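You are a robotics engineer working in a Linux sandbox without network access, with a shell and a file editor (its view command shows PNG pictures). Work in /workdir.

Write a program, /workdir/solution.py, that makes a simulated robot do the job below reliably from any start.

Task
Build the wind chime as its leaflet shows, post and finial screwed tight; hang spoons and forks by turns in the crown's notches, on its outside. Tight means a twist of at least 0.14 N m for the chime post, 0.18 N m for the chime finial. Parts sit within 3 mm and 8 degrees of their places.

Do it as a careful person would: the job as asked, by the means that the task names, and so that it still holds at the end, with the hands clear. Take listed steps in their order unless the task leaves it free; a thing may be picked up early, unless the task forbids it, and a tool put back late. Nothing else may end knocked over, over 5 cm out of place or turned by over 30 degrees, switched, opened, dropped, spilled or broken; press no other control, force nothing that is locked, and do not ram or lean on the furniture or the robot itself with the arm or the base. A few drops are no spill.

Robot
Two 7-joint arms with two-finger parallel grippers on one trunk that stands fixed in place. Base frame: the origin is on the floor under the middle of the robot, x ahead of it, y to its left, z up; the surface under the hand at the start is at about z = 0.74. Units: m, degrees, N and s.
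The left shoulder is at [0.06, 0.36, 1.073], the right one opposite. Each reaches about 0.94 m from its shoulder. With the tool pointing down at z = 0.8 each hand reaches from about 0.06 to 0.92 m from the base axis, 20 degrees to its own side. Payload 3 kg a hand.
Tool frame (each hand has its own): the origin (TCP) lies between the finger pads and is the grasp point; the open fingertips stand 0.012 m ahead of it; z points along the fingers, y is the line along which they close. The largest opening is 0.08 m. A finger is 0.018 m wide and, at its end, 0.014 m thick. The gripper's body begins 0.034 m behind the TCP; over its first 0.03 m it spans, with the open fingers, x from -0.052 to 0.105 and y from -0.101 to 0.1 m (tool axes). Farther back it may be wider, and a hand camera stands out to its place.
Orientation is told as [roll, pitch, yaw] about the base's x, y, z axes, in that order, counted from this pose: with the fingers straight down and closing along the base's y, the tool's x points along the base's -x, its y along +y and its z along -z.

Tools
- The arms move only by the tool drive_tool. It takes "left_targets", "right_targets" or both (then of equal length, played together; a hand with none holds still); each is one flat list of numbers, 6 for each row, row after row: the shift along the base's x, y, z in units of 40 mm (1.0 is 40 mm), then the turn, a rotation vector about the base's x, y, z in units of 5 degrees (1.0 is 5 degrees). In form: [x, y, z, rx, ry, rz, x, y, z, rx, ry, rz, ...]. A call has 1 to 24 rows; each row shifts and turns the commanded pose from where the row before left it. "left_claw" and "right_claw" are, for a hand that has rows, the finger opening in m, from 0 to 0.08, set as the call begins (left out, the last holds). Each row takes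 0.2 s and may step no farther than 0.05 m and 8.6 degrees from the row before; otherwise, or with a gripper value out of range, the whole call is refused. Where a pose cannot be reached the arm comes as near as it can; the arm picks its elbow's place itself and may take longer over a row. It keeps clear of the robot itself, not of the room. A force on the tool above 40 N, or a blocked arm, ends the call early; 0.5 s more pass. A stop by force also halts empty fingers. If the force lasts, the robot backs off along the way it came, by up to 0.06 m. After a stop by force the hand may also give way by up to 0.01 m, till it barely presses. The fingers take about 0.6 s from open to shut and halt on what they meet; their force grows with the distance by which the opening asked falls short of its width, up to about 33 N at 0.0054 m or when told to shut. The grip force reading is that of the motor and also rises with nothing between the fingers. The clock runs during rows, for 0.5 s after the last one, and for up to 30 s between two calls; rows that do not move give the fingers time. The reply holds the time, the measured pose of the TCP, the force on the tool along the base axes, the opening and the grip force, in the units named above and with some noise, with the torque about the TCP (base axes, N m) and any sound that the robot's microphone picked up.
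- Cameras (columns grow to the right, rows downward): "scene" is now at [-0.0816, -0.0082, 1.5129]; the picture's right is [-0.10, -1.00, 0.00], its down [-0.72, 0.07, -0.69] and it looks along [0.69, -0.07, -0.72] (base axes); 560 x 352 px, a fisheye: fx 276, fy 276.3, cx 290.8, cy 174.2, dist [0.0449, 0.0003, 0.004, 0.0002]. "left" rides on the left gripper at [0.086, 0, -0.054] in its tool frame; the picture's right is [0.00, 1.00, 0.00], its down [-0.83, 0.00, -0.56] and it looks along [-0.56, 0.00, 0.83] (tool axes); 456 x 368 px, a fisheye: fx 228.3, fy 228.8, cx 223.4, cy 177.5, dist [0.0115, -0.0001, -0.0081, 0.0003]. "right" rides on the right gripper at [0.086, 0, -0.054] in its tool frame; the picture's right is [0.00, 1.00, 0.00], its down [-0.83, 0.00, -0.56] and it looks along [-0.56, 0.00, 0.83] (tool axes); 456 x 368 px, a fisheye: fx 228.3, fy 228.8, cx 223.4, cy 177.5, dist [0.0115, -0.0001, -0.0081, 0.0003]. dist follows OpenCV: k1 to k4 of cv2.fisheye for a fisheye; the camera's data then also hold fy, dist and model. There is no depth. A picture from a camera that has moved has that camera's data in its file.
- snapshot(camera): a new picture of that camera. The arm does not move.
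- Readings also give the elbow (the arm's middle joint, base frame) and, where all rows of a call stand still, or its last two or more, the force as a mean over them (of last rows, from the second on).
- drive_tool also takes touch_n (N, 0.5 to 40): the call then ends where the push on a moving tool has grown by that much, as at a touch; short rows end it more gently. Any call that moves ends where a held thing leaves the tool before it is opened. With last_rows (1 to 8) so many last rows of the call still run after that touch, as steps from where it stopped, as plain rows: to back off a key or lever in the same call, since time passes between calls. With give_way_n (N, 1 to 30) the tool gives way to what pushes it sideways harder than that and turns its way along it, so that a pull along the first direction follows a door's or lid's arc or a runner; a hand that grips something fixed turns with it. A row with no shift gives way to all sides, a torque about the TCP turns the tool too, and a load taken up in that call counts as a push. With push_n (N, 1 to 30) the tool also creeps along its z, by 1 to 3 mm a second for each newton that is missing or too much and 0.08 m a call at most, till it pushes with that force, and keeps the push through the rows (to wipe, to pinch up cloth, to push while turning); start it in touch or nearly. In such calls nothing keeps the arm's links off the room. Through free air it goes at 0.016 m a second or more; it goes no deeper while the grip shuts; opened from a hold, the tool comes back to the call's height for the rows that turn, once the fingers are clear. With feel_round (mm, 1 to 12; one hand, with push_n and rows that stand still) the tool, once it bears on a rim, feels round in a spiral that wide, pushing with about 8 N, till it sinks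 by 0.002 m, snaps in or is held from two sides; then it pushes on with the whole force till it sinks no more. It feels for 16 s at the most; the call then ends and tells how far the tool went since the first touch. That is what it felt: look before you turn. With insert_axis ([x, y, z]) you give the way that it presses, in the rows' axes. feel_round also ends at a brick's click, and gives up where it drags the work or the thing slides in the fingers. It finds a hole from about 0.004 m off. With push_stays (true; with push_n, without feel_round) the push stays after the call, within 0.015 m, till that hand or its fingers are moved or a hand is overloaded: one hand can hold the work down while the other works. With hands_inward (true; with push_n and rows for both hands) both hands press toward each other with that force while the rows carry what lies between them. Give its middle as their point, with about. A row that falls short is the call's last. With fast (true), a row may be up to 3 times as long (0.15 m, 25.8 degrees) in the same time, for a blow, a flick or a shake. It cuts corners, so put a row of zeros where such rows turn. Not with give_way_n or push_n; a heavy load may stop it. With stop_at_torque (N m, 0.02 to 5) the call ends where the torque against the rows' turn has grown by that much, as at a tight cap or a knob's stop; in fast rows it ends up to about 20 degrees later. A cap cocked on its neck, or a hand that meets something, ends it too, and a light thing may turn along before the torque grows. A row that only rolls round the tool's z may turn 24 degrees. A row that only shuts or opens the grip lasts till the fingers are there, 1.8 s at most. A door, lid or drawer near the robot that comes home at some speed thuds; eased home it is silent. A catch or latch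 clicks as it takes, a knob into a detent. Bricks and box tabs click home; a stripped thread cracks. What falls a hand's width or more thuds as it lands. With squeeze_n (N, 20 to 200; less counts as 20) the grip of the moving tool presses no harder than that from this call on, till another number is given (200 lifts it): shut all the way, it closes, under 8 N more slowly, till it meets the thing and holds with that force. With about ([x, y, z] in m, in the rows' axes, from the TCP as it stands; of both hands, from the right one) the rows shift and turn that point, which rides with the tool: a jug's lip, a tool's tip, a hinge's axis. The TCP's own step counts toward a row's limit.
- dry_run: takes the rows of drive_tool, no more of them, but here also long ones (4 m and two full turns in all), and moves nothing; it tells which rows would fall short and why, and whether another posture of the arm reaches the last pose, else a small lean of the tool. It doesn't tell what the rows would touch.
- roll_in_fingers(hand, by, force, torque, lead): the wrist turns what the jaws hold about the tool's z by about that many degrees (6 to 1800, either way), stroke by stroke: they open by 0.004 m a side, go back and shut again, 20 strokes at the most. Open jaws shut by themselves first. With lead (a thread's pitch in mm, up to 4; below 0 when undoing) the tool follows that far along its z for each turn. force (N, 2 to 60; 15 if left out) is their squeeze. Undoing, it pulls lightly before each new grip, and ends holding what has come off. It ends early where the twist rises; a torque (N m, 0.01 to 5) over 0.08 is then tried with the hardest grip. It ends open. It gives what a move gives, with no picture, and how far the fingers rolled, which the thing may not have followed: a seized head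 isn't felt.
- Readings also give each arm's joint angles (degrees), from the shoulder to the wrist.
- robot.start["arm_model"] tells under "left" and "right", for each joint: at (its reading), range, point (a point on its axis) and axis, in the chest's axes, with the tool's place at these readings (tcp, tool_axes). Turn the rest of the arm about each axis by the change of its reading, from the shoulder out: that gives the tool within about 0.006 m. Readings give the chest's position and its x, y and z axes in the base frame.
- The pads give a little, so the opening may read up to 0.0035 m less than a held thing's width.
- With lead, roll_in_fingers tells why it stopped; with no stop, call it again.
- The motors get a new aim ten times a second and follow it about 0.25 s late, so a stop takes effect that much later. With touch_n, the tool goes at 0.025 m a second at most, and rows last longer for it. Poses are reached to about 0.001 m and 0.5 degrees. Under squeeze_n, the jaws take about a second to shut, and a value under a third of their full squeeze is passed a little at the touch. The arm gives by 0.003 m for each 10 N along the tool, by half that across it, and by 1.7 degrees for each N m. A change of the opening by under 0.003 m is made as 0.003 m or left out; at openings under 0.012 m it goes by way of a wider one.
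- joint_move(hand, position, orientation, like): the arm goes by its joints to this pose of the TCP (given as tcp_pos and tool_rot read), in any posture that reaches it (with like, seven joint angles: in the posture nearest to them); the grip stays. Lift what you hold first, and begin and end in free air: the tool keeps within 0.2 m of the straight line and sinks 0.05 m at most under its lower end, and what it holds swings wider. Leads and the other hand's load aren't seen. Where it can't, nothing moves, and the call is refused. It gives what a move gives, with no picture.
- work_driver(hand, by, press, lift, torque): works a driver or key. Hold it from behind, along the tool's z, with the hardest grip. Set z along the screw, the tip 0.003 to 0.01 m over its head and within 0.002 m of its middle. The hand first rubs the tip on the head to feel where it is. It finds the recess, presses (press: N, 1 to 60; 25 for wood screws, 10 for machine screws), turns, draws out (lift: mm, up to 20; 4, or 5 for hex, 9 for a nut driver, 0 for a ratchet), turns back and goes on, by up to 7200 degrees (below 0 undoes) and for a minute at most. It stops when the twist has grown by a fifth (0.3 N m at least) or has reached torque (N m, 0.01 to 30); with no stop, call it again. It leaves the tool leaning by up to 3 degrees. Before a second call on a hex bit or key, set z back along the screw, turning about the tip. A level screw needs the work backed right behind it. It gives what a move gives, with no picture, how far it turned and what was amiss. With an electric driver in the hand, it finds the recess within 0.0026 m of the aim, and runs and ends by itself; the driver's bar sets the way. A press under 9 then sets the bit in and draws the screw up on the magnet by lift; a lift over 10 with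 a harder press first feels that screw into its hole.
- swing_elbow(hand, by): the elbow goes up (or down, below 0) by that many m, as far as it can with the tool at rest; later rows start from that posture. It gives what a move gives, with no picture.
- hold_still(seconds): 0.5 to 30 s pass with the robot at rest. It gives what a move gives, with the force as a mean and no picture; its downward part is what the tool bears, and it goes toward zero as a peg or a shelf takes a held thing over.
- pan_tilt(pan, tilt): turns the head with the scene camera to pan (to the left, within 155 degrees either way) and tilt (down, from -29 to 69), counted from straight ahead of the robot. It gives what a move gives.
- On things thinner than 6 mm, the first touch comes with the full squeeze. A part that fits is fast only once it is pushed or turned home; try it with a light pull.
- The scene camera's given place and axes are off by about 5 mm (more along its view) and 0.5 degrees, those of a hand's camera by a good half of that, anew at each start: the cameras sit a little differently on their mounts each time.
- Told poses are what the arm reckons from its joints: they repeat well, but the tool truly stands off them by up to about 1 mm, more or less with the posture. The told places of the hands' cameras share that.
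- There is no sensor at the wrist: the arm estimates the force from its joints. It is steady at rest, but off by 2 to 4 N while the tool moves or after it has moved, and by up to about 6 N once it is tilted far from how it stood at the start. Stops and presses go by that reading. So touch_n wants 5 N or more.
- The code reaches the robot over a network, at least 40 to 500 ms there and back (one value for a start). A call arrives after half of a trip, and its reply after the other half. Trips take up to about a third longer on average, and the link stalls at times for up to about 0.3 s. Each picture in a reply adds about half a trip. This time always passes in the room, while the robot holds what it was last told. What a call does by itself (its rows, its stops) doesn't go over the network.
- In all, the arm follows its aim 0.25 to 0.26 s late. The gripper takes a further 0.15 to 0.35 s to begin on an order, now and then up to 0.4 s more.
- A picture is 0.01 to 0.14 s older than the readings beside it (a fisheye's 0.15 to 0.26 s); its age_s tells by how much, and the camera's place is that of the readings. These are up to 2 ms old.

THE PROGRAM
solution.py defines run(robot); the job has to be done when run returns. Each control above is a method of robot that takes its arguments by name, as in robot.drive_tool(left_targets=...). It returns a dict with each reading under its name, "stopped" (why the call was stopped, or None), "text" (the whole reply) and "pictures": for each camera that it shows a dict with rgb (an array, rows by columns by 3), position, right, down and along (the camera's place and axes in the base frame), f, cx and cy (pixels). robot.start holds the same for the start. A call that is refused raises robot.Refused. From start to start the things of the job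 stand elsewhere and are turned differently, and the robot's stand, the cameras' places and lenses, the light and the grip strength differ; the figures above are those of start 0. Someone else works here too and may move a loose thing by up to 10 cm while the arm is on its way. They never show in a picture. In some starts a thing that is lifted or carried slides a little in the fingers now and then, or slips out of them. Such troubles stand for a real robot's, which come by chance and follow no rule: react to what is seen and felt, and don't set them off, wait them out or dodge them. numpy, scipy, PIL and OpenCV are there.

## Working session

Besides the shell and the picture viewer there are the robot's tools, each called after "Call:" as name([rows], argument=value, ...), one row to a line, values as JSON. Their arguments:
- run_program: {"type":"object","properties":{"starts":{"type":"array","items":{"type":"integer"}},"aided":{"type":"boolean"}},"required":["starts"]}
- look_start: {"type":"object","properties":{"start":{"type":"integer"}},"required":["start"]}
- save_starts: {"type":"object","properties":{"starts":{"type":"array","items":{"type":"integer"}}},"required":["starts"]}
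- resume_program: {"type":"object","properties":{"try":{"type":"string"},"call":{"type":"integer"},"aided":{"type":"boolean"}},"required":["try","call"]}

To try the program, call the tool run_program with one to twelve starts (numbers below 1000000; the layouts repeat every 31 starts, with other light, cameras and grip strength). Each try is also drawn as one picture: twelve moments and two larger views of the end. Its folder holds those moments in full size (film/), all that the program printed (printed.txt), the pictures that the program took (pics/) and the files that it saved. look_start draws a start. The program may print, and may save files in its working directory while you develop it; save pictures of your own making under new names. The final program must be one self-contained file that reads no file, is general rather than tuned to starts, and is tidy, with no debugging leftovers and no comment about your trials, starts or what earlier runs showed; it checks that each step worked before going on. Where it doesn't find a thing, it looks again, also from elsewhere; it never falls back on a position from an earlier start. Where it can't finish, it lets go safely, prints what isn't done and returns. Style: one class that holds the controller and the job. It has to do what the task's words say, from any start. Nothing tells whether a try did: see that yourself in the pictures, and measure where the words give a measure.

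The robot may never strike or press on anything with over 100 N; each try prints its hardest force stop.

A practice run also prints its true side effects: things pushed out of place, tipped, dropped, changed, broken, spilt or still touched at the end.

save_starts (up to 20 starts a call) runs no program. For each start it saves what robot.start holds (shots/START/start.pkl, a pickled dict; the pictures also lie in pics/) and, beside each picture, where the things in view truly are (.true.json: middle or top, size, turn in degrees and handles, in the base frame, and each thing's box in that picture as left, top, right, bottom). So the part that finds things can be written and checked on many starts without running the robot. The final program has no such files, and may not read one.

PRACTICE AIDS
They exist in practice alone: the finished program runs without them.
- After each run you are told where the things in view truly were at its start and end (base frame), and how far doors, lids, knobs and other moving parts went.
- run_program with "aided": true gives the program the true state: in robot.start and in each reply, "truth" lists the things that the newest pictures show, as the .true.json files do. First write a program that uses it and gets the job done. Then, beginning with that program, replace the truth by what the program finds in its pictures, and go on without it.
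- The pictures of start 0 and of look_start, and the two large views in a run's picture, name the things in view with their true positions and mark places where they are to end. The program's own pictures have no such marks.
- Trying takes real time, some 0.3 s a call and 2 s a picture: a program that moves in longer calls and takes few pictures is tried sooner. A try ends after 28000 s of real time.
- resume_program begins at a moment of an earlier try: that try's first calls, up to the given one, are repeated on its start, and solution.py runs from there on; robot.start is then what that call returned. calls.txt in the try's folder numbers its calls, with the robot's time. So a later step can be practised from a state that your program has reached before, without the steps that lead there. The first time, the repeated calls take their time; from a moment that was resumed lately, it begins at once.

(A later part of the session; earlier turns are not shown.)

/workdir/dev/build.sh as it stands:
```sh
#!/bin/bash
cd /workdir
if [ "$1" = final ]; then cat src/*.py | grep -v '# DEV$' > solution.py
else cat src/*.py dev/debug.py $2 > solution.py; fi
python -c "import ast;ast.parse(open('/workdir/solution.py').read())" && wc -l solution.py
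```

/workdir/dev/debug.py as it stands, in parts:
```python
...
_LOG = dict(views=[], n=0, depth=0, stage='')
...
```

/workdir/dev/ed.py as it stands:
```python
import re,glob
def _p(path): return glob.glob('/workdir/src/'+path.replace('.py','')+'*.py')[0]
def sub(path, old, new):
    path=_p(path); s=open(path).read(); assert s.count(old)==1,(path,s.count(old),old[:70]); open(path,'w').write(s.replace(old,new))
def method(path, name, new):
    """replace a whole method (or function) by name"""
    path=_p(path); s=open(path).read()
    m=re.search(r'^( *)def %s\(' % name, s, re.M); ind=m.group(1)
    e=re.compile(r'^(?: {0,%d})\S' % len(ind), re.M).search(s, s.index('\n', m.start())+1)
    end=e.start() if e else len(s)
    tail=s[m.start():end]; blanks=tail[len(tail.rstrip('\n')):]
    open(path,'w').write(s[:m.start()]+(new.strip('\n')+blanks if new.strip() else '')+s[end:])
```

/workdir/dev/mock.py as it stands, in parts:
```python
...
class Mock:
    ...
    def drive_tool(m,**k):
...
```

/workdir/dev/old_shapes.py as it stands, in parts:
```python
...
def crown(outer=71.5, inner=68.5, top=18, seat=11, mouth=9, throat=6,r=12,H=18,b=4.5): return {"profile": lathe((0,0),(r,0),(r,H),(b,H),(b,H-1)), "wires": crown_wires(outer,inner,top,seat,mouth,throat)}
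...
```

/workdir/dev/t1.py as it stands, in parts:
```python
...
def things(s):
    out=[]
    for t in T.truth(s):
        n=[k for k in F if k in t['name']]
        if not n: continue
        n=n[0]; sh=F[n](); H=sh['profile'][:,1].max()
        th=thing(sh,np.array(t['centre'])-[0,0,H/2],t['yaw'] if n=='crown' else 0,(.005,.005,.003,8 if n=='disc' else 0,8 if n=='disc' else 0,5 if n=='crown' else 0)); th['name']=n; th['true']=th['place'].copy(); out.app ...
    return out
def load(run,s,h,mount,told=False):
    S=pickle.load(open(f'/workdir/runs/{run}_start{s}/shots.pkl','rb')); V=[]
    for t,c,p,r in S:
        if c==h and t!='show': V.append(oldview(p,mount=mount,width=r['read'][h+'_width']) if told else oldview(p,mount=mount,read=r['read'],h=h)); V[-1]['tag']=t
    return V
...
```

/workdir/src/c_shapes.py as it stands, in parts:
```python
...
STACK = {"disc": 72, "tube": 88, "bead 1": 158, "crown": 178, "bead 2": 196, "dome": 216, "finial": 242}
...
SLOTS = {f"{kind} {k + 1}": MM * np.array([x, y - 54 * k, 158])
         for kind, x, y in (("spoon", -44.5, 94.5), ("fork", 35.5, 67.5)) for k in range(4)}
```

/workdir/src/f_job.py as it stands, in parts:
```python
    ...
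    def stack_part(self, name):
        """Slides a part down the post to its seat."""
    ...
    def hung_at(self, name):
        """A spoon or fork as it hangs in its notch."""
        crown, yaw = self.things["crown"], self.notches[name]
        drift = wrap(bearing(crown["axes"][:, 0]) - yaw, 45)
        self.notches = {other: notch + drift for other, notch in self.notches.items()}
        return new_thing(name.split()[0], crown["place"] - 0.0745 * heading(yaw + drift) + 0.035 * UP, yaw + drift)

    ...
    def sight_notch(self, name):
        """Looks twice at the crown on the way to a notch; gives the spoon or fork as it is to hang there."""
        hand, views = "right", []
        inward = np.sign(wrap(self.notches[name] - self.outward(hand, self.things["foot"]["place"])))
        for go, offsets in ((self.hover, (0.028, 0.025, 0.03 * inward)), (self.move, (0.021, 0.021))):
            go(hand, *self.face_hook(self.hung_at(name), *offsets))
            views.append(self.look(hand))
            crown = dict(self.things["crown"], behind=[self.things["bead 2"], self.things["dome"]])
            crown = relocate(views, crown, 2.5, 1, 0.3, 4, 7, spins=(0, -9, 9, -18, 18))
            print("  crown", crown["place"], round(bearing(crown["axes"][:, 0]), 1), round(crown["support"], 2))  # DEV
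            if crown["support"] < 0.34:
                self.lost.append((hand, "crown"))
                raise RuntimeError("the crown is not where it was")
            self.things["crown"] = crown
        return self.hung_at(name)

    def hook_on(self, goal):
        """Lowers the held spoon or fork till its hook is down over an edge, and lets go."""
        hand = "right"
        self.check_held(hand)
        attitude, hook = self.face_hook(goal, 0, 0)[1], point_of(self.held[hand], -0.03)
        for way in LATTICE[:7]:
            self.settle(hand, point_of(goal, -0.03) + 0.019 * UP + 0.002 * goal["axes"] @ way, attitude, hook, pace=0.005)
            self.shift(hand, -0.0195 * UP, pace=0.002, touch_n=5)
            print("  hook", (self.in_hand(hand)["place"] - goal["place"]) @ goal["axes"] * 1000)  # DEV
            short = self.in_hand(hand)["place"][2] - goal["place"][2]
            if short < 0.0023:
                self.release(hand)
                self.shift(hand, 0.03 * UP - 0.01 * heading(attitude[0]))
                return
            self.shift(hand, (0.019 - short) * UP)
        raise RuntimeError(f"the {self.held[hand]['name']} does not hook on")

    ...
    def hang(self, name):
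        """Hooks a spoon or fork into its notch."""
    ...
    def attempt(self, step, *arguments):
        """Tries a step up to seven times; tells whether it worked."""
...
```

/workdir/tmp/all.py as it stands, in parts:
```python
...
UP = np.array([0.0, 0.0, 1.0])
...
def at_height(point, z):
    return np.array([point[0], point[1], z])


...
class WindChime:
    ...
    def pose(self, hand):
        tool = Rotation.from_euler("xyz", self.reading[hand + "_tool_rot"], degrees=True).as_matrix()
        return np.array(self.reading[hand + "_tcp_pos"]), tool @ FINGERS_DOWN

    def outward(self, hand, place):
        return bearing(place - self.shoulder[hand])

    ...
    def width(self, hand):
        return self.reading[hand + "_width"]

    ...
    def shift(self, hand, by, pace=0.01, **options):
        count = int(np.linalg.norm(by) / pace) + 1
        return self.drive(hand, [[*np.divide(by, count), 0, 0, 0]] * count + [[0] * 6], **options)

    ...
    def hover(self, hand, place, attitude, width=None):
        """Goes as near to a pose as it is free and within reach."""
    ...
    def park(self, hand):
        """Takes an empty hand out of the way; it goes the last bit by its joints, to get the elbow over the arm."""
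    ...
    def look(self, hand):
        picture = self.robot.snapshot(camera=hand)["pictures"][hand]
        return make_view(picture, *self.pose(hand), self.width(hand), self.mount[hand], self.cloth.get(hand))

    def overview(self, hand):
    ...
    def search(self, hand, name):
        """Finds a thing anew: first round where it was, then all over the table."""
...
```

View /workdir/runs/036_start56/film.png

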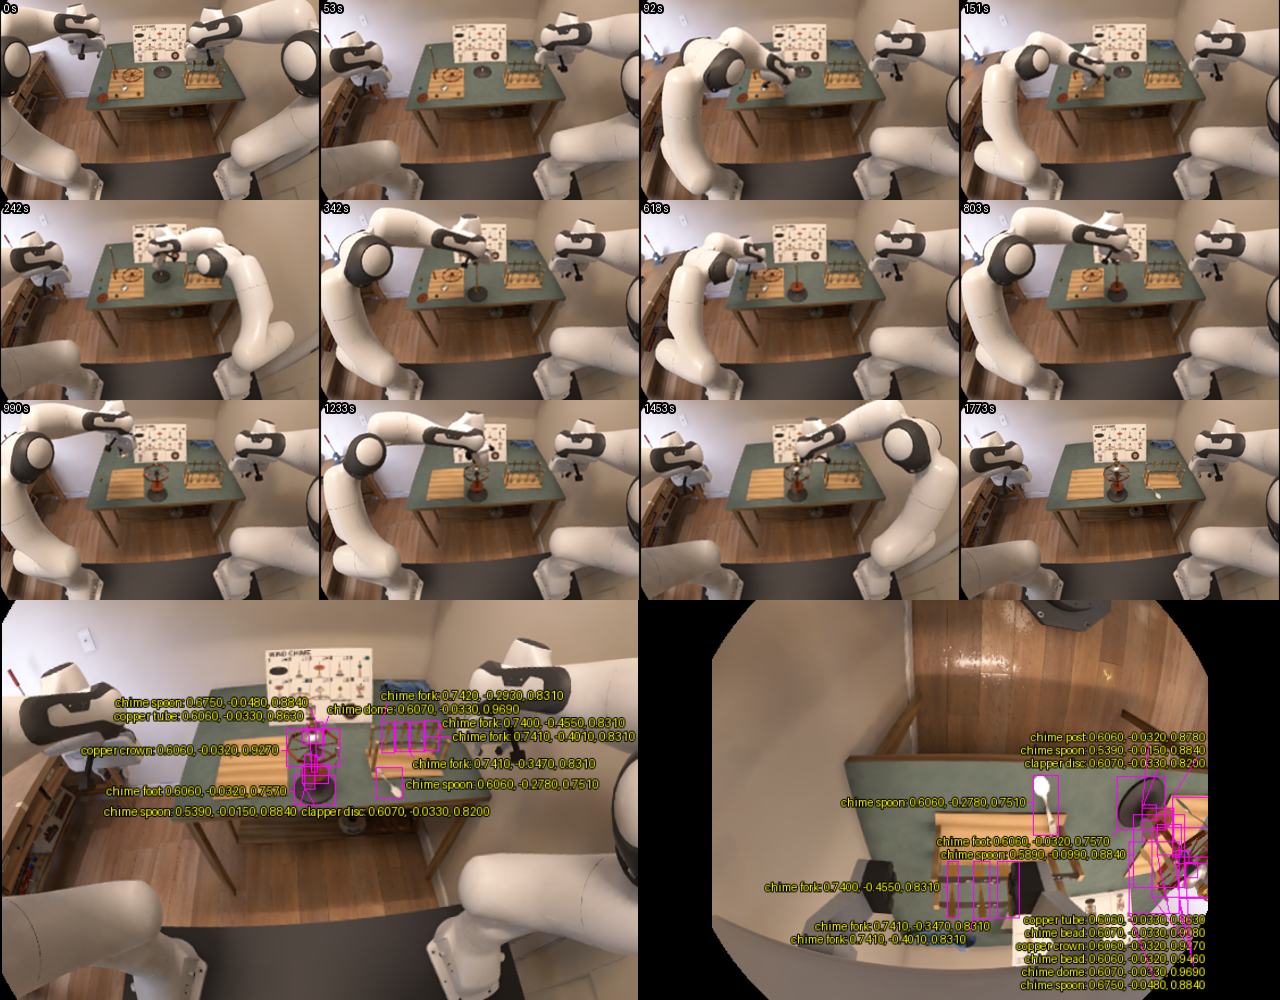

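```bash
cd /workdir && cat > dev/slips.py <<'E'
import glob,re,sys
for f in sorted(glob.glob('/workdir/runs/0*/log.txt')):
    L=open(f).read().split('\n'); run=f.split('/')[-2]
    for i,l in enumerate(L):
        m=re.match(r'Trouble: the (.*) slipped out',l)
        if m:
            j=max(k for k in range(i) if L[k].startswith('      .')); s=max(k for k in range(i) if L[k].lstrip().startswith('#'))
            t=re.findall(r'\[[^\]]*\]',L[j])
            print(run,m.group(1).ljust(8),t[0],L[s].split()[1], 'thud'*sum('thud' in x for x in L[j:i]))
E
python dev/slips.py | grep 'spoon\|fork'; python dev/slips.py | grep -v 'spoon\|fork' | grep '^03[0-9]'
```

```text
027_start11 fork 4   [0.4796, -0.4206, 1.1039] find_on_post thud
027_start3 fork 3   [0.6333, -0.4191, 1.0221] close_in thud
027_start7 fork 4   [0.7432, -0.3819, 1.0375] close_in thud
034_start36 spoon 2  [0.5591, -0.0799, 1.0642] sight_notch thud
036_start50 spoon 4  [0.7794, -0.1596, 1.003] facing thud
036_start56 spoon 1  [0.6401, -0.2628, 0.9096] study 
036_start56 spoon 4  [0.6274, -0.2761, 1.1675] facing thud
030_start18 tube     [0.7744, 0.3642, 0.8465] close_in 
030_start23 finial   [0.7808, 0.2836, 0.8056] put_down 
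030_start23 bead 1   [0.6722, 0.0521, 0.8538] sight_tip 
030_start24 disc     [0.6787, 0.1412, 0.9475] sight_tip thud
031_start1 dome     [0.6699, 0.1157, 0.8084] study 
031_start1 finial   [0.6502, 0.1533, 1.0321] sight_tip thud
031_start15 post     [0.6118, 0.0173, 0.9877] peck 
031_start30 bead 1   [0.666, 0.1166, 1.0347] sight_tip thud
034_start36 finial   [0.7149, 0.0643, 0.8226] put_down 
034_start36 dome     [0.708, 0.1664, 0.8074] study 
034_start39 bead 2   [0.688, 0.4004, 0.8317] carry_near 
034_start39 bead 2   [0.6304, 0.1858, 0.7858] carry_near 
034_start42 finial   [0.5965, -0.085, 0.8323] put_down 
034_start42 finial   [0.7799, 0.3325, 0.8009] put_down 
034_start42 finial   [0.7782, 0.2672, 0.7936] study 
034_start42 finial   [0.7819, 0.345, 0.784] study 
034_start43 disc     [0.5978, 0.3989, 0.8154] carry_near 
036_start48 finial   [0.6066, 0.1027, 0.7857] carry_near 
036_start48 finial   [0.608, 0.1189, 0.7915] study 
036_start50 crown    [0.7902, 0.0814, 0.818] carry_near 
036_start50 crown    [0.7957, 0.0911, 0.8044] search 
036_start50 finial   [0.7923, 0.381, 0.7849] study 
036_start50 finial   [0.7663, 0.2912, 0.7912] carry_near 
036_start51 finial   [0.6471, 0.1702, 1.0259] sight_tip thud
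036_start52 finial   [0.6507, 0.2944, 0.7911] carry_near 
036_start55 tube     [0.743, 0.119, 1.0124] sight_tip thud
036_start55 tube     [0.7204, 0.0706, 1.0821] sight_tip thud
036_start56 tube     [0.775, 0.2648, 0.8406] study 
```

```bash
cd /workdir && cat > dev/hk.py <<'E'
import glob,re,sys,numpy as np
R=[]
for f in sorted(glob.glob('/workdir/runs/03[46]*/log.txt')):
    L=open(f).read().split('\n'); run=f.split('/')[-2]; z=None
    num=lambda l:[float(x) for x in re.findall(r'-?\d+\.\d*',l)]
    for i,l in enumerate(L):
        if l.startswith('  crown'): z=num(l)[2]
        if l.startswith('  held'): h=num(l)[2]
        if re.search(r'#\d+ hang (.*)',l): nm=l.split('hang ')[1]; k=0
        if l.startswith('  hook') and z:
            t=any('asked' in x for x in L[i-3:i]); R.append((run,nm,k,num(l)[2],(z-.918)*1000,h,t)); k+=1
for nm in sorted({r[1] for r in R}):
    A=np.array([r[3:] for r in R if r[1]==nm and r[2]==0],float)
    print(nm,len(A),'short %.1f+-%.1f'%(A[:,0].mean(),A[:,0].std()),'crown %.1f+-%.1f'%(A[:,1].mean(),A[:,1].std()),'held %.1f+-%.1f'%(A[:,2].mean(),A[:,2].std()),'sum %.1f+-%.1f'%((A[:,0]+A[:,1]).mean(),(A[:,0]+A[:,1]).std()),'touch',A[:,3].mean().round(2))
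for r in R:
    if r[3]>2.3 and r[2]<3 and 'start48' not in r[0]: print(r)
print([ (round(r[3],1),round(r[4],1),r[5]) for r in R if 'start48' in r[0] and r[2]==0])
E
python dev/hk.py; grep '  hung' runs/036_start48/log.txt | cut -c1-80
```

```text
fork 1 18 short 0.6+-1.6 crown -0.6+-0.8 held 0.2+-0.6 sum 0.0+-1.5 touch 0.17
fork 2 17 short 0.5+-1.2 crown -0.5+-0.5 held 0.1+-0.5 sum -0.1+-1.3 touch 0.18
fork 3 17 short 0.2+-0.4 crown -0.4+-0.7 held 0.7+-0.9 sum -0.2+-0.9 touch 0.06
fork 4 22 short 1.3+-1.8 crown -0.9+-1.1 held 0.1+-0.5 sum 0.4+-2.2 touch 0.32
spoon 1 20 short 0.2+-0.5 crown -0.8+-0.6 held 0.3+-0.6 sum -0.6+-0.6 touch 0.25
spoon 2 19 short 0.2+-0.5 crown -0.7+-0.7 held 0.4+-0.8 sum -0.5+-0.7 touch 0.11
spoon 3 20 short 0.1+-0.5 crown -0.6+-0.8 held 0.5+-0.9 sum -0.5+-0.7 touch 0.1
spoon 4 17 short 0.0+-0.4 crown -1.0+-0.6 held 0.0+-0.5 sum -0.9+-0.6 touch 0.0
('034_start37', 'fork 1', 0, 5.9024, -1.9000000000000128, 0.8, True)
('034_start37', 'fork 1', 1, 6.1038, -1.9000000000000128, 0.8, True)
('034_start37', 'fork 1', 2, 5.9027, -1.9000000000000128, 0.8, True)
('034_start37', 'fork 1', 0, 4.1665, -0.200000000000089, 0.4, True)
('034_start37', 'fork 1', 1, 4.4663, -0.200000000000089, 0.4, True)
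('034_start37', 'fork 1', 2, 4.5663, -0.200000000000089, 0.4, True)
('034_start43', 'fork 4', 0, 2.8339, 1.0000000000000009, 0.5, True)
('034_start44', 'fork 4', 0, 7.2795, 1.1999999999999789, 0.1, True)
('036_start55', 'fork 2', 0, 4.6071, 0.29999999999996696, -0.2, True)
[(1.3, -1.4, 0.1), (1.1, -1.2, 1.3), (0.2, -1.1, 0.6), (0.8, -1.6, -1.0), (0.2, -0.9, 0.5), (1.6, -1.4, 1.1), (1.4, -1.3, 1.6), (3.9, -2.5, 0.6), (2.4, -2.0, -1.0), (2.6, -1.7, 0.1), (3.0, -2.0, 0.3), (2.5, -1.5, -0.1), (1.9, -1.0, -0.1)]
  hung [-0.      0.1014  1.537 ] [ 0.0048 -0.0099  0.9999] 0.65
  hung [0.     0.5844 1.7329] [0.0046 0.002  1.    ] 0.59
  hung [ 0.     -0.7139  1.8833] [-0.0085  0.0063  0.9999] 0.69
  hung [ 0.     -0.3098  0.8752] [-0.0115 -0.0056  0.9999] 0.69
  hung [ 0.     -0.2619  1.582 ] [ 0.    -0.009  1.   ] 0.67
  hung [ 0.      0.0527 -1.1094] [ 0.0054 -0.0012  1.    ] 0.64
  hung [0.     0.1178 1.8229] [-0.0008 -0.0009  1.    ] 0.61
  hung [-0.     -0.3286  0.4886] [ 0.0382 -0.0054  0.9993] 0.62
```

```bash
cd /workdir/dev && cp -r ../src ../src_036 && python - <<'E'
from ed import *
sub('f_job','''            self.things["crown"] = crown
        return self.hung_at(name)''','''            self.things["crown"] = dict(crown, place=at_height(crown["place"], self.things["crown"]["place"][2]))
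        return self.hung_at(name)''')
sub('f_job','self.shift(hand, -0.0195 * UP, pace=0.002, touch_n=5)','self.shift(hand, -0.02 * UP, pace=0.002, touch_n=5)')
sub('f_job','if short < 0.0023:','if short < 0.0021:')
E
cat > inject.py <<'E'

# ======== practice only: let go of what is held somewhere on its way, to try the recovery
_DROP = dict(plan={}, rng=np.random.default_rng(int(abs(_tm.time() * 1000)) % 100000), left=None, name=None)
_drive = WindChime.drive
def _drive2(self, hand, rows, width=None, **options):
    held = self.held.get(hand)
    if held is None or held.get('name') is None:
        return _drive(self, hand, rows, width, **options)
    if _DROP['name'] != held['name'] or _DROP['left'] is None:
        _DROP['name'] = held['name']
        _DROP['left'] = _DROP['plan'].pop(held['name'], 1e9)
    steps = np.cumsum(np.linalg.norm(np.array(rows)[:, :3], axis=1))
    if steps[-1] < _DROP['left'] or 'touch_n' in options:
        _DROP['left'] -= steps[-1]
        return _drive(self, hand, rows, width, **options)
    k = int(np.searchsorted(steps, _DROP['left']))
    _DROP['left'] = None
    _drive(self, hand, list(rows[:k + 1]), width)
    print('INJECT', held['name'], self.pose(hand)[0])
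    self.reading = self.robot.drive_tool(**{hand + '_targets': [0] * 18, hand + '_claw': min(self.width(hand) + 0.012, 0.08)})
    return _drive(self, hand, [[0] * 6] * 2)
WindChime.drive = _drive2
E
cat > x3.py <<'E'
exec(open('/workdir/dev/inject.py').read())
def _script(c):
    steps = [c.survey, c.place_foot, c.fit_post] + [lambda n=n: c.stack_part(n) for n in list(STACK)[:-1]] + [c.count_notches]
    for s in steps:
        if not c.attempt(s): return
    rng = _DROP['rng']; odd = int(rng.integers(2))
    for k, name in enumerate(SLOTS):
        if (k + odd) % 2:
            c.attempt(c.hang, name); continue
        _DROP['plan'][name] = rng.uniform(0.03, 0.5)
        try:
            c.hang(name); _DROP['plan'].clear(); _DROP['left'] = None; continue
        except RuntimeError as e: print('Trouble:', e)
        c.lost.clear(); c.things.pop(name, None); c.held.clear()
        try:
            _LOG['stage'] = '/over ' + name
            c.overview('right')
            T = {}
            for r in _LOG['views'][-3:]:
                for t in r['truth'] or []:
                    if name.split()[0] in t['name']: T[tuple(np.round(t['middle'], 2))] = np.array(t['middle'])
            low = [m for m in T.values() if m[2] < 0.825 and not any(np.linalg.norm(m - o) < 0.01 for o in _LOG.setdefault('seen', []))]
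            print('LYING', name, low)
            for m in low:
                _LOG['seen'].append(m); _LOG['stage'] = '/near ' + name
                for wound in (-80, 0, 80, 160):
                    c.hover('right', m + 0.09 * UP, (c.outward('right', m) + wound, 0), 0.08)
                    c.look('right')
            _LOG['stage'] = ''
            c.park('right')
        except RuntimeError as e: print('Trouble:', e)
E
cd .. && python - <<'E'
import pickle,glob
L=pickle.load(open('runs/036_start56/views02.pkl','rb'))
print([t for t in L[-1]['truth'] if 'spoon' in t['name']][-1:])
E
cat dev/inject.py dev/x3.py | grep -v '^exec' > tmp/x.py; dev/build.sh dev tmp/x.py
```

```text
[{'name': 'chime spoon', 'centre': [0.606, -0.278, 0.751], 'size': [0.028, 0.013, 0.137], 'yaw': 114.0, 'tilt': 80, 'foot_top_z': [0.731, 0.77]}]
1918 solution.py
```

```bash
cd /workdir && sed -i "s/t\['middle'\]/t['centre']/g" dev/x3.py && cat dev/inject.py dev/x3.py | grep -v '^exec' > tmp/x.py; dev/build.sh dev tmp/x.py
```

```text
1918 solution.py
```

Call:
run_program(starts=[57,58,59,60,61,62,63,64,65,66], aided=true)

```text
start 57: the program ran to its end; ended at 1380 s after 764 calls; force stops 0; side effects: pressed on panel door with the arm or base; picture: runs/037_start57/film.png
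truly, at the start (base frame, m): chime foot middle [0.827, -0.117, 0.757], turned 28.0 degrees; clapper disc middle [0.568, 0.126, 0.754], turned 71.0 degrees; copper tube middle [0.775, 0.215, 0.783], turned -90.0 degrees; chime bead middle [0.613, 0.31, 0.75], turned 87.0 degrees; copper crown middle [0.8, 0.09, 0.757], turned -90.0 degrees; chime bead middle [0.71, 0.301, 0.75], turned 82.0 degrees; chime dome middle [0.67, 0.065, 0.761], turned -90.0 degrees; chime spoon middle [0.695, -0.305, 0.831], turned -104.0 degrees; chime fork middle [0.766, -0.351, 0.831], turned -104.0 degrees; chime spoon middle [0.682, -0.357, 0.831], turned -104.0 degrees; chime fork middle [0.753, -0.404, 0.831], turned -104.0 degrees; chime spoon middle [0.669, -0.41, 0.831], turned -104.0 degrees; chime fork middle [0.74, -0.456, 0.831], turned -104.0 degrees; chime spoon middle [0.656, -0.462, 0.831], turned -104.0 degrees; chime fork middle [0.727, -0.509, 0.831], turned -104.0 degrees; chime post middle [0.845, 0.215, 0.864], turned -90.0 degrees
truly, at the end (base frame, m): chime foot middle [0.625, -0.085, 0.757], turned -65.0 degrees; clapper disc middle [0.625, -0.085, 0.82], turned 45.0 degrees; copper tube middle [0.625, -0.085, 0.863], turned 172.0 degrees; chime bead middle [0.626, -0.085, 0.946], turned 86.0 degrees; copper crown middle [0.625, -0.085, 0.927], turned -106.0 degrees; chime bead middle [0.625, -0.085, 0.908], turned 109.0 degrees; chime dome middle [0.625, -0.085, 0.969], turned -42.0 degrees; chime spoon middle [0.609, -0.275, 0.746], turned -112.0 degrees; chime fork middle [0.718, -0.333, 0.812], turned -93.0 degrees; chime spoon middle [0.564, -0.119, 0.884], turned -61.0 degrees; chime fork middle [0.558, -0.066, 0.884], turned -106.0 degrees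; chime spoon middle [0.66, -0.147, 0.884], turned 28.0 degrees; chime fork middle [0.686, -0.389, 0.817], turned -86.0 degrees; chime spoon middle [0.687, -0.051, 0.884], turned 119.0 degrees; chime fork middle [0.693, -0.104, 0.884], turned 74.0 degrees; chime post middle [0.625, -0.085, 0.878], turned 153.0 degrees
Trouble: the right hand met something
Trouble: the spoon 1 slipped out of the fingers
Trouble: the spoon 3 slipped out of the fingers
Trouble: the fork 1 slipped out of the fingers
Trouble: the fork 3 slipped out of the fingers

END cpu 48

start 58: the program ran to its end; ended at 1840 s after 950 calls; force stops 0; side effects: chime spoon1 on the floor; picture: runs/037_start58/film.png
truly, at the start (base frame, m): chime foot middle [0.754, -0.06, 0.757], turned 161.0 degrees; clapper disc middle [0.64, 0.245, 0.756], turned -90.0 degrees; copper tube middle [0.775, 0.265, 0.783], turned -90.0 degrees; chime bead middle [0.662, 0.38, 0.75], turned -165.0 degrees; copper crown middle [0.8, 0.14, 0.757], turned -90.0 degrees; chime bead middle [0.566, 0.158, 0.75], turned -105.0 degrees; chime dome middle [0.67, 0.115, 0.761], turned -90.0 degrees; chime spoon middle [0.698, -0.265, 0.831], turned -115.0 degrees; chime fork middle [0.759, -0.324, 0.831], turned -115.0 degrees; chime spoon middle [0.675, -0.314, 0.831], turned -115.0 degrees; chime fork middle [0.736, -0.373, 0.831], turned -115.0 degrees; chime spoon middle [0.653, -0.363, 0.831], turned -115.0 degrees; chime fork middle [0.714, -0.422, 0.831], turned -115.0 degrees; chime spoon middle [0.63, -0.412, 0.831], turned -115.0 degrees; chime fork middle [0.691, -0.471, 0.831], turned -115.0 degrees; chime post middle [0.845, 0.265, 0.864], turned -90.0 degrees
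truly, at the end (base frame, m): chime foot middle [0.632, -0.033, 0.757], turned 153.0 degrees; clapper disc middle [0.632, -0.032, 0.82], turned -177.0 degrees; copper tube middle [0.632, -0.033, 0.863], turned 180.0 degrees; chime bead middle [0.632, -0.033, 0.908], turned 163.0 degrees; copper crown middle [0.632, -0.033, 0.927], turned -102.0 degrees; chime bead middle [0.631, -0.033, 0.946], turned -132.0 degrees; chime dome middle [0.631, -0.033, 0.969], turned -33.0 degrees; chime spoon middle [0.594, 0.024, 0.884], turned -147.0 degrees; chime fork middle [0.646, 0.033, 0.884], turned 168.0 degrees; chime spoon middle [0.444, -0.264, 0.005], turned 175.0 degrees; chime fork middle [0.693, -0.357, 0.81], turned -114.0 degrees; chime spoon middle [0.669, -0.091, 0.884], turned 33.0 degrees; chime fork middle [0.617, -0.102, 0.884], turned -12.0 degrees; chime spoon middle [0.547, -0.37, 0.74], turned 93.0 degrees; chime fork middle [0.775, -0.197, 0.746], turned -125.0 degrees; chime post middle [0.632, -0.033, 0.878], turned -132.0 degrees
Trouble: the right hand met something
Trouble: the right hand met something
Trouble: the right hand met something
Trouble: the spoon 2 slipped out of the fingers
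Trouble: the right hand finds no free way
Trouble: the spoon 4 slipped out of the fingers
Trouble: the fork 2 slipped out of the fingers
Trouble: the fork 4 slipped out of the fingers

END cpu 75

start 59: the program ran to its end; ended at 1713 s after 816 calls; force stops 0; side effects: chime spoon1 on the floor; chime fork1 on the floor; picture: runs/037_start59/film.png
truly, at the start (base frame, m): chime foot middle [0.739, -0.074, 0.757], turned -112.0 degrees; clapper disc middle [0.616, 0.303, 0.756], turned 30.0 degrees; copper tube middle [0.771, 0.274, 0.783], turned -86.0 degrees; chime bead middle [0.618, 0.207, 0.758], turned -87.0 degrees; copper crown middle [0.803, 0.151, 0.757], turned -86.0 degrees; chime bead middle [0.59, 0.129, 0.758], turned -77.0 degrees; chime dome middle [0.675, 0.118, 0.761], turned -86.0 degrees; chime spoon middle [0.691, -0.246, 0.831], turned -99.0 degrees; chime fork middle [0.765, -0.287, 0.831], turned -99.0 degrees; chime spoon middle [0.682, -0.3, 0.831], turned -99.0 degrees; chime fork middle [0.756, -0.341, 0.831], turned -99.0 degrees; chime spoon middle [0.673, -0.353, 0.831], turned -99.0 degrees; chime fork middle [0.747, -0.394, 0.831], turned -99.0 degrees; chime spoon middle [0.664, -0.406, 0.831], turned -99.0 degrees; chime fork middle [0.738, -0.447, 0.831], turned -99.0 degrees; chime post middle [0.841, 0.279, 0.864], turned -86.0 degrees
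truly, at the end (base frame, m): chime foot middle [0.605, -0.033, 0.757], turned -131.0 degrees; clapper disc middle [0.605, -0.033, 0.82], turned -88.0 degrees; copper tube middle [0.605, -0.033, 0.863], turned -177.0 degrees; chime bead middle [0.605, -0.032, 0.908], turned -57.0 degrees; copper crown middle [0.605, -0.033, 0.927], turned -103.0 degrees; chime bead middle [0.605, -0.033, 0.946], turned -43.0 degrees; chime dome middle [0.605, -0.033, 0.969], turned -60.0 degrees; chime spoon middle [0.568, 0.027, 0.884], turned -149.0 degrees; chime fork middle [0.621, 0.035, 0.884], turned 167.0 degrees; chime spoon middle [0.476, -0.155, 0.005], turned -65.0 degrees; chime fork middle [0.448, -0.237, 0.005], turned 66.0 degrees; chime spoon middle [0.642, -0.092, 0.884], turned 31.0 degrees; chime fork middle [0.719, -0.35, 0.809], turned -86.0 degrees; chime spoon middle [0.571, -0.392, 0.746], turned -98.0 degrees; chime fork middle [0.704, -0.4, 0.753], turned -48.0 degrees; chime post middle [0.605, -0.033, 0.878], turned -146.0 degrees
Trouble: the right hand met something
Trouble: the spoon 2 slipped out of the fingers
Trouble: the right hand finds no free way
Trouble: the spoon 4 slipped out of the fingers
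Trouble: the fork 2 slipped out of the fingers
Trouble: the right hand finds no free way
Trouble: the fork 3 slipped out of the fingers
Trouble: the fork 3 is lost
Trouble: the fork 3 is lost
Trouble: the fork 3 is lost
Trouble: the fork 3 is lost
Trouble: the fork 3 is lost
Trouble: the fork 3 is lost
Trouble: the fork 4 slipped out of the fingers

END cpu 105

start 60: the program ran to its end; ended at 1521 s after 832 calls; force stops 1, the hardest at 48 N; side effects: none; picture: runs/037_start60/film.png
truly, at the start (base frame, m): chime foot middle [0.831, -0.165, 0.757], turned 163.0 degrees; clapper disc middle [0.64, 0.145, 0.756], turned -90.0 degrees; copper tube middle [0.775, 0.165, 0.783], turned -90.0 degrees; chime bead middle [0.648, 0.27, 0.75], turned 180.0 degrees; copper crown middle [0.8, 0.04, 0.757], turned -90.0 degrees; chime bead middle [0.597, 0.001, 0.758], turned 74.0 degrees; chime dome middle [0.67, 0.015, 0.761], turned -90.0 degrees; chime spoon middle [0.768, -0.311, 0.831], turned -112.0 degrees; chime fork middle [0.832, -0.367, 0.831], turned -112.0 degrees; chime spoon middle [0.748, -0.361, 0.831], turned -112.0 degrees; chime fork middle [0.811, -0.417, 0.831], turned -112.0 degrees; chime spoon middle [0.727, -0.411, 0.831], turned -112.0 degrees; chime fork middle [0.79, -0.467, 0.831], turned -112.0 degrees; chime spoon middle [0.706, -0.461, 0.831], turned -112.0 degrees; chime fork middle [0.77, -0.517, 0.831], turned -112.0 degrees; chime post middle [0.845, 0.165, 0.864], turned -90.0 degrees
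truly, at the end (base frame, m): chime foot middle [0.605, -0.142, 0.757], turned 140.0 degrees; clapper disc middle [0.605, -0.142, 0.82], turned 175.0 degrees; copper tube middle [0.605, -0.142, 0.863], turned 166.0 degrees; chime bead middle [0.605, -0.142, 0.946], turned 148.0 degrees; copper crown middle [0.605, -0.142, 0.927], turned -110.0 degrees; chime bead middle [0.605, -0.142, 0.908], turned 64.0 degrees; chime dome middle [0.605, -0.142, 0.969], turned -64.0 degrees; chime spoon middle [0.575, -0.078, 0.884], turned -155.0 degrees; chime fork middle [0.629, -0.076, 0.884], turned 160.0 degrees; chime spoon middle [0.651, -0.31, 0.745], turned 69.0 degrees; chime fork middle [0.766, -0.401, 0.81], turned -112.0 degrees; chime spoon middle [0.635, -0.203, 0.884], turned 25.0 degrees; chime fork middle [0.581, -0.207, 0.884], turned -21.0 degrees; chime spoon middle [0.614, -0.421, 0.745], turned -73.0 degrees; chime fork middle [0.723, -0.387, 0.754], turned 166.0 degrees; chime post middle [0.605, -0.142, 0.878], turned -138.0 degrees
Trouble: the right hand met something
Trouble: the spoon 2 slipped out of the fingers
Trouble: the spoon 4 slipped out of the fingers
Trouble: the fork 2 slipped out of the fingers
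Trouble: the fork 4 slipped out of the fingers

END cpu 50

start 61: the program ran to its end; ended at 1751 s after 894 calls; force stops 0; side effects: pressed on panel door with the arm or base; picture: runs/037_start61/film.png
truly, at the start (base frame, m): chime foot middle [0.8, -0.095, 0.757], turned 173.0 degrees; clapper disc middle [0.599, 0.272, 0.756], turned 167.0 degrees; copper tube middle [0.775, 0.265, 0.783], turned -90.0 degrees; chime bead middle [0.605, 0.14, 0.758], turned 155.0 degrees; copper crown middle [0.8, 0.14, 0.757], turned -90.0 degrees; chime bead middle [0.708, 0.318, 0.75], turned -87.0 degrees; chime dome middle [0.67, 0.115, 0.761], turned -90.0 degrees; chime spoon middle [0.689, -0.25, 0.831], turned -109.0 degrees; chime fork middle [0.756, -0.302, 0.831], turned -109.0 degrees; chime spoon middle [0.672, -0.301, 0.831], turned -109.0 degrees; chime fork middle [0.738, -0.354, 0.831], turned -109.0 degrees; chime spoon middle [0.654, -0.352, 0.831], turned -109.0 degrees; chime fork middle [0.721, -0.405, 0.831], turned -109.0 degrees; chime spoon middle [0.637, -0.403, 0.831], turned -109.0 degrees; chime fork middle [0.704, -0.456, 0.831], turned -109.0 degrees; chime post middle [0.845, 0.265, 0.864], turned -90.0 degrees
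truly, at the end (base frame, m): chime foot middle [0.627, -0.032, 0.757], turned 89.0 degrees; clapper disc middle [0.627, -0.033, 0.82], turned 48.0 degrees; copper tube middle [0.628, -0.032, 0.863], turned -165.0 degrees; chime bead middle [0.627, -0.032, 0.946], turned 132.0 degrees; copper crown middle [0.627, -0.033, 0.927], turned -102.0 degrees; chime bead middle [0.627, -0.033, 0.908], turned -28.0 degrees; chime dome middle [0.627, -0.033, 0.969], turned -32.0 degrees; chime spoon middle [0.6, -0.217, 0.746], turned -108.0 degrees; chime fork middle [0.714, -0.284, 0.81], turned -109.0 degrees; chime spoon middle [0.568, -0.071, 0.884], turned -57.0 degrees; chime fork middle [0.559, -0.018, 0.884], turned -99.0 degrees; chime spoon middle [0.665, -0.092, 0.884], turned 32.0 degrees; chime fork middle [0.697, -0.362, 0.754], turned -177.0 degrees; chime spoon middle [0.686, 0.006, 0.884], turned 120.0 degrees; chime fork middle [0.696, -0.047, 0.884], turned 76.0 degrees; chime post middle [0.627, -0.032, 0.878], turned 156.0 degrees
Trouble: the right hand met something
Trouble: the right hand met something
Trouble: the right hand met something
Trouble: the spoon 1 slipped out of the fingers
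Trouble: the fork 1 slipped out of the fingers
Trouble: the fork 3 slipped out of the fingers

END cpu 54

start 62: the program ran to its end; ended at 1875 s after 1011 calls; force stops 0; side effects: chime spoon1 on the floor; chime fork1 on the floor; picture: runs/037_start62/film.png
truly, at the start (base frame, m): chime foot middle [0.718, -0.135, 0.757], turned 70.0 degrees; clapper disc middle [0.64, 0.195, 0.756], turned -90.0 degrees; copper tube middle [0.775, 0.215, 0.783], turned -90.0 degrees; chime bead middle [0.646, 0.282, 0.75], turned -10.0 degrees; copper crown middle [0.8, 0.09, 0.757], turned -90.0 degrees; chime bead middle [0.667, 0.327, 0.75], turned 177.0 degrees; chime dome middle [0.67, 0.065, 0.761], turned -90.0 degrees; chime spoon middle [0.702, -0.295, 0.831], turned -85.0 degrees; chime fork middle [0.784, -0.316, 0.831], turned -85.0 degrees; chime spoon middle [0.707, -0.349, 0.831], turned -85.0 degrees; chime fork middle [0.789, -0.37, 0.831], turned -85.0 degrees; chime spoon middle [0.711, -0.403, 0.831], turned -85.0 degrees; chime fork middle [0.794, -0.424, 0.831], turned -85.0 degrees; chime spoon middle [0.716, -0.457, 0.831], turned -85.0 degrees; chime fork middle [0.798, -0.478, 0.831], turned -85.0 degrees; chime post middle [0.845, 0.215, 0.864], turned -90.0 degrees
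truly, at the end (base frame, m): chime foot middle [0.602, -0.08, 0.757], turned 52.0 degrees; clapper disc middle [0.602, -0.08, 0.82], turned 178.0 degrees; copper tube middle [0.602, -0.08, 0.863], turned 179.0 degrees; chime bead middle [0.602, -0.08, 0.946], turned 38.0 degrees; copper crown middle [0.602, -0.08, 0.927], turned -107.0 degrees; chime bead middle [0.602, -0.08, 0.908], turned 117.0 degrees; chime dome middle [0.602, -0.08, 0.969], turned -62.0 degrees; chime spoon middle [0.569, -0.019, 0.884], turned -152.0 degrees; chime fork middle [0.785, -0.316, 0.831], turned -85.0 degrees; chime spoon middle [0.243, -0.321, 0.005], turned 124.0 degrees; chime fork middle [0.466, -0.247, 0.009], turned -17.0 degrees; chime spoon middle [0.683, -0.328, 0.752], turned 140.0 degrees; chime fork middle [0.778, -0.432, 0.816], turned -91.0 degrees; chime spoon middle [0.705, -0.459, 0.816], turned -85.0 degrees; chime fork middle [0.798, -0.478, 0.831], turned -85.0 degrees; chime post middle [0.602, -0.08, 0.878], turned -131.0 degrees
Trouble: the disc slipped out of the fingers
Trouble: the right hand met something
Trouble: the spoon 2 slipped out of the fingers
Trouble: the right hand finds no free way
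Trouble: the spoon 3 slipped out of the fingers
Trouble: the spoon 3 is lost
Trouble: the spoon 3 is lost
Trouble: the spoon 3 is lost
Trouble: the spoon 3 is lost
Trouble: the spoon 3 is lost
Trouble: the spoon 3 is lost
Trouble: the spoon 4 slipped out of the fingers
Trouble: the fork 1 could not be grasped
Trouble: the fork 1 could not be grasped
Trouble: the fork 1 could not be grasped
Trouble: the fork 1 could not be grasped
Trouble: the fork 1 could not be grasped
Trouble: the fork 1 could not be grasped
Trouble: the fork 1 could not be grasped
Trouble: the fork 2 slipped out of the fingers
Trouble: the right hand finds no free way
Trouble: the fork 3 slipped out of the fingers
Trouble: the fork 3 is lost
Trouble: the fork 3 is lost
Trouble: the fork 3 is lost
Trouble: the fork 3 is lost
Trouble: the fork 3 is lost
Trouble: the fork 3 is lost
Trouble: the fork 4 could not be grasped

END cpu 125

start 63: the program ran to its end; ended at 1338 s after 757 calls; force stops 0; side effects: chime fork1 on the floor; picture: runs/037_start63/film.png
truly, at the start (base frame, m): chime foot middle [0.782, -0.082, 0.757], turned -112.0 degrees; clapper disc middle [0.64, 0.245, 0.756], turned -90.0 degrees; copper tube middle [0.775, 0.265, 0.783], turned -90.0 degrees; chime bead middle [0.601, 0.356, 0.75], turned -62.0 degrees; copper crown middle [0.8, 0.14, 0.757], turned -90.0 degrees; chime bead middle [0.558, 0.167, 0.75], turned -101.0 degrees; chime dome middle [0.67, 0.115, 0.761], turned -90.0 degrees; chime spoon middle [0.66, -0.266, 0.831], turned -84.0 degrees; chime fork middle [0.743, -0.285, 0.831], turned -84.0 degrees; chime spoon middle [0.666, -0.319, 0.831], turned -84.0 degrees; chime fork middle [0.748, -0.339, 0.831], turned -84.0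 degrees; chime spoon middle [0.671, -0.373, 0.831], turned -84.0 degrees; chime fork middle [0.754, -0.392, 0.831], turned -84.0 degrees; chime spoon middle [0.677, -0.427, 0.831], turned -84.0 degrees; chime fork middle [0.76, -0.446, 0.831], turned -84.0 degrees; chime post middle [0.845, 0.265, 0.864], turned -90.0 degrees
truly, at the end (base frame, m): chime foot middle [0.602, -0.032, 0.757], turned -148.0 degrees; clapper disc middle [0.602, -0.032, 0.82], turned -178.0 degrees; copper tube middle [0.602, -0.032, 0.863], turned 162.0 degrees; chime bead middle [0.603, -0.032, 0.908], turned -47.0 degrees; copper crown middle [0.603, -0.032, 0.927], turned -102.0 degrees; chime bead middle [0.602, -0.032, 0.946], turned -144.0 degrees; chime dome middle [0.602, -0.032, 0.969], turned -56.0 degrees; chime spoon middle [0.534, -0.018, 0.884], turned -103.0 degrees; chime fork middle [0.564, 0.027, 0.884], turned -146.0 degrees; chime spoon middle [0.665, -0.321, 0.831], turned -84.0 degrees; chime fork middle [-0.13, -0.394, 0.006], turned -59.0 degrees; chime spoon middle [0.672, -0.046, 0.884], turned 86.0 degrees; chime fork middle [0.641, -0.091, 0.884], turned 32.0 degrees; chime spoon middle [0.583, -0.437, 0.746], turned -85.0 degrees; chime fork middle [0.684, -0.385, 0.753], turned -32.0 degrees; chime post middle [0.602, -0.032, 0.878], turned -162.0 degrees
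Trouble: the right hand met something
Trouble: the spoon 2 could not be grasped
Trouble: the spoon 4 slipped out of the fingers
Trouble: the fork 2 slipped out of the fingers
Trouble: the right hand finds no free way
Trouble: the fork 4 slipped out of the fingers

END cpu 83

start 64: the program ran to its end; ended at 1406 s after 804 calls; force stops 0; side effects: chime spoon1 on the floor; picture: runs/037_start64/film.png
truly, at the start (base frame, m): chime foot middle [0.774, -0.035, 0.757], turned 63.0 degrees; clapper disc middle [0.654, 0.303, 0.756], turned -107.0 degrees; copper tube middle [0.825, 0.315, 0.783], turned -90.0 degrees; chime bead middle [0.768, 0.315, 0.758], turned -90.0 degrees; copper crown middle [0.85, 0.19, 0.757], turned -90.0 degrees; chime bead middle [0.718, 0.391, 0.75], turned -24.0 degrees; chime dome middle [0.735, 0.197, 0.761], turned -2.0 degrees; chime spoon middle [0.709, -0.187, 0.831], turned -88.0 degrees; chime fork middle [0.79, -0.212, 0.831], turned -88.0 degrees; chime spoon middle [0.71, -0.241, 0.831], turned -88.0 degrees; chime fork middle [0.791, -0.266, 0.831], turned -88.0 degrees; chime spoon middle [0.712, -0.295, 0.831], turned -88.0 degrees; chime fork middle [0.793, -0.32, 0.831], turned -88.0 degrees; chime spoon middle [0.714, -0.349, 0.831], turned -88.0 degrees; chime fork middle [0.795, -0.374, 0.831], turned -88.0 degrees; chime post middle [0.895, 0.315, 0.864], turned -90.0 degrees
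truly, at the end (base frame, m): chime foot middle [0.644, -0.008, 0.757], turned 5.0 degrees; clapper disc middle [0.644, -0.008, 0.82], turned 141.0 degrees; copper tube middle [0.644, -0.009, 0.863], turned -174.0 degrees; chime bead middle [0.644, -0.008, 0.946], turned -179.0 degrees; copper crown middle [0.644, -0.009, 0.927], turned -100.0 degrees; chime bead middle [0.644, -0.008, 0.908], turned -107.0 degrees; chime dome middle [0.643, -0.008, 0.969], turned -8.0 degrees; chime spoon middle [0.602, 0.048, 0.884], turned -145.0 degrees; chime fork middle [0.656, 0.059, 0.884], turned 169.0 degrees; chime spoon middle [0.354, -0.247, 0.005], turned 105.0 degrees; chime fork middle [0.777, -0.131, 0.746], turned 143.0 degrees; chime spoon middle [0.684, -0.067, 0.884], turned 35.0 degrees; chime fork middle [0.632, -0.078, 0.884], turned -10.0 degrees; chime spoon middle [0.625, -0.324, 0.746], turned -109.0 degrees; chime fork middle [0.769, -0.2, 0.753], turned 29.0 degrees; chime post middle [0.644, -0.008, 0.878], turned -163.0 degrees
Trouble: the right hand met something
Trouble: the right hand met something
Trouble: the spoon 2 slipped out of the fingers
Trouble: the right hand finds no free way
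Trouble: the spoon 4 slipped out of the fingers
Trouble: the fork 2 slipped out of the fingers
Trouble: the fork 4 slipped out of the fingers

END cpu 73

start 65: the program ran to its end; ended at 1271 s after 721 calls; force stops 1, the hardest at 52 N; side effects: chime spoon3 on the floor; picture: runs/037_start65/film.png
truly, at the start (base frame, m): chime foot middle [0.794, -0.169, 0.757], turned -95.0 degrees; clapper disc middle [0.694, 0.263, 0.748], turned 96.0 degrees; copper tube middle [0.772, 0.15, 0.783], turned -91.0 degrees; chime bead middle [0.608, 0.217, 0.75], turned 95.0 degrees; copper crown middle [0.795, 0.025, 0.757], turned -91.0 degrees; chime bead middle [0.669, 0.146, 0.758], turned 4.0 degrees; chime dome middle [0.664, 0.002, 0.761], turned -91.0 degrees; chime spoon middle [0.683, -0.36, 0.831], turned -118.0 degrees; chime fork middle [0.741, -0.422, 0.831], turned -118.0 degrees; chime spoon middle [0.658, -0.408, 0.831], turned -118.0 degrees; chime fork middle [0.716, -0.47, 0.831], turned -118.0 degrees; chime spoon middle [0.633, -0.456, 0.831], turned -118.0 degrees; chime fork middle [0.691, -0.518, 0.831], turned -118.0 degrees; chime spoon middle [0.608, -0.504, 0.831], turned -118.0 degrees; chime fork middle [0.666, -0.566, 0.831], turned -118.0 degrees; chime post middle [0.842, 0.149, 0.864], turned -91.0 degrees
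truly, at the end (base frame, m): chime foot middle [0.604, -0.142, 0.757], turned -128.0 degrees; clapper disc middle [0.604, -0.142, 0.82], turned -5.0 degrees; copper tube middle [0.604, -0.142, 0.863], turned -178.0 degrees; chime bead middle [0.604, -0.142, 0.946], turned 149.0 degrees; copper crown middle [0.603, -0.142, 0.927], turned -110.0 degrees; chime bead middle [0.604, -0.142, 0.908], turned 11.0 degrees; chime dome middle [0.604, -0.142, 0.969], turned -43.0 degrees; chime spoon middle [0.574, -0.08, 0.884], turned -154.0 degrees; chime fork middle [0.628, -0.077, 0.884], turned 162.0 degrees; chime spoon middle [0.578, -0.355, 0.746], turned -111.0 degrees; chime fork middle [0.675, -0.449, 0.81], turned -118.0 degrees; chime spoon middle [0.633, -0.206, 0.884], turned 25.0 degrees; chime fork middle [0.58, -0.206, 0.884], turned -21.0 degrees; chime spoon middle [0.433, -0.663, 0.005], turned 165.0 degrees; chime fork middle [0.667, -0.519, 0.814], turned 63.0 degrees; chime post middle [0.604, -0.142, 0.878], turned -157.0 degrees
Trouble: the right hand met something
Trouble: the spoon 2 slipped out of the fingers
Trouble: the spoon 4 slipped out of the fingers
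Trouble: the right hand finds no free way
Trouble: the fork 2 slipped out of the fingers
Trouble: the fork 4 slipped out of the fingers

END cpu 73

start 66: the program ran to its end; ended at 1935 s after 979 calls; force stops 0; side effects: chime fork2 on the floor; picture: runs/037_start66/film.png
truly, at the start (base frame, m): chime foot middle [0.781, -0.027, 0.757], turned -145.0 degrees; clapper disc middle [0.619, 0.351, 0.755], turned -4.0 degrees; copper tube middle [0.824, 0.323, 0.783], turned -88.0 degrees; chime bead middle [0.761, 0.423, 0.75], turned 64.0 degrees; copper crown middle [0.853, 0.199, 0.757], turned -88.0 degrees; chime bead middle [0.66, 0.218, 0.758], turned -88.0 degrees; chime dome middle [0.724, 0.17, 0.761], turned -88.0 degrees; chime spoon middle [0.774, -0.214, 0.831], turned -90.0 degrees; chime fork middle [0.854, -0.241, 0.831], turned -90.0 degrees; chime spoon middle [0.774, -0.268, 0.831], turned -90.0 degrees; chime fork middle [0.855, -0.295, 0.831], turned -90.0 degrees; chime spoon middle [0.775, -0.322, 0.831], turned -90.0 degrees; chime fork middle [0.855, -0.349, 0.831], turned -90.0 degrees; chime spoon middle [0.775, -0.376, 0.831], turned -90.0 degrees; chime fork middle [0.856, -0.403, 0.831], turned -90.0 degrees; chime post middle [0.894, 0.325, 0.864], turned -88.0 degrees
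truly, at the end (base frame, m): chime foot middle [0.652, -0.049, 0.757], turned 166.0 degrees; clapper disc middle [0.652, -0.048, 0.82], turned -87.0 degrees; copper tube middle [0.651, -0.048, 0.863], turned 172.0 degrees; chime bead middle [0.652, -0.049, 0.946], turned 24.0 degrees; copper crown middle [0.652, -0.048, 0.927], turned -102.0 degrees; chime bead middle [0.651, -0.049, 0.908], turned -116.0 degrees; chime dome middle [0.652, -0.049, 0.969], turned -104.0 degrees; chime spoon middle [0.764, -0.214, 0.816], turned -95.0 degrees; chime fork middle [0.855, -0.241, 0.831], turned -90.0 degrees; chime spoon middle [0.685, -0.297, 0.745], turned -19.0 degrees; chime fork middle [0.583, -0.034, 0.884], turned -102.0 degrees; chime spoon middle [0.665, -0.303, 0.745], turned -84.0 degrees; chime fork middle [0.442, -0.486, 0.006], turned 155.0 degrees; chime spoon middle [0.711, -0.011, 0.884], turned 123.0 degrees; chime fork middle [0.72, -0.062, 0.884], turned 78.0 degrees; chime post middle [0.652, -0.049, 0.878], turned -165.0 degrees
Trouble: the tube slipped out of the fingers
Trouble: the right hand met something
Trouble: the spoon 1 slipped out of the fingers
Trouble: the spoon 2 slipped out of the fingers
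Trouble: the spoon 2 is lost
Trouble: the spoon 2 is lost
Trouble: the spoon 2 is lost
Trouble: the spoon 2 is lost
Trouble: the spoon 2 is lost
Trouble: the spoon 2 is lost
Trouble: the spoon 3 slipped out of the fingers
Trouble: the fork 1 could not be grasped
Trouble: the fork 3 slipped out of the fingers
Trouble: the right hand finds no free way

END cpu 81
```

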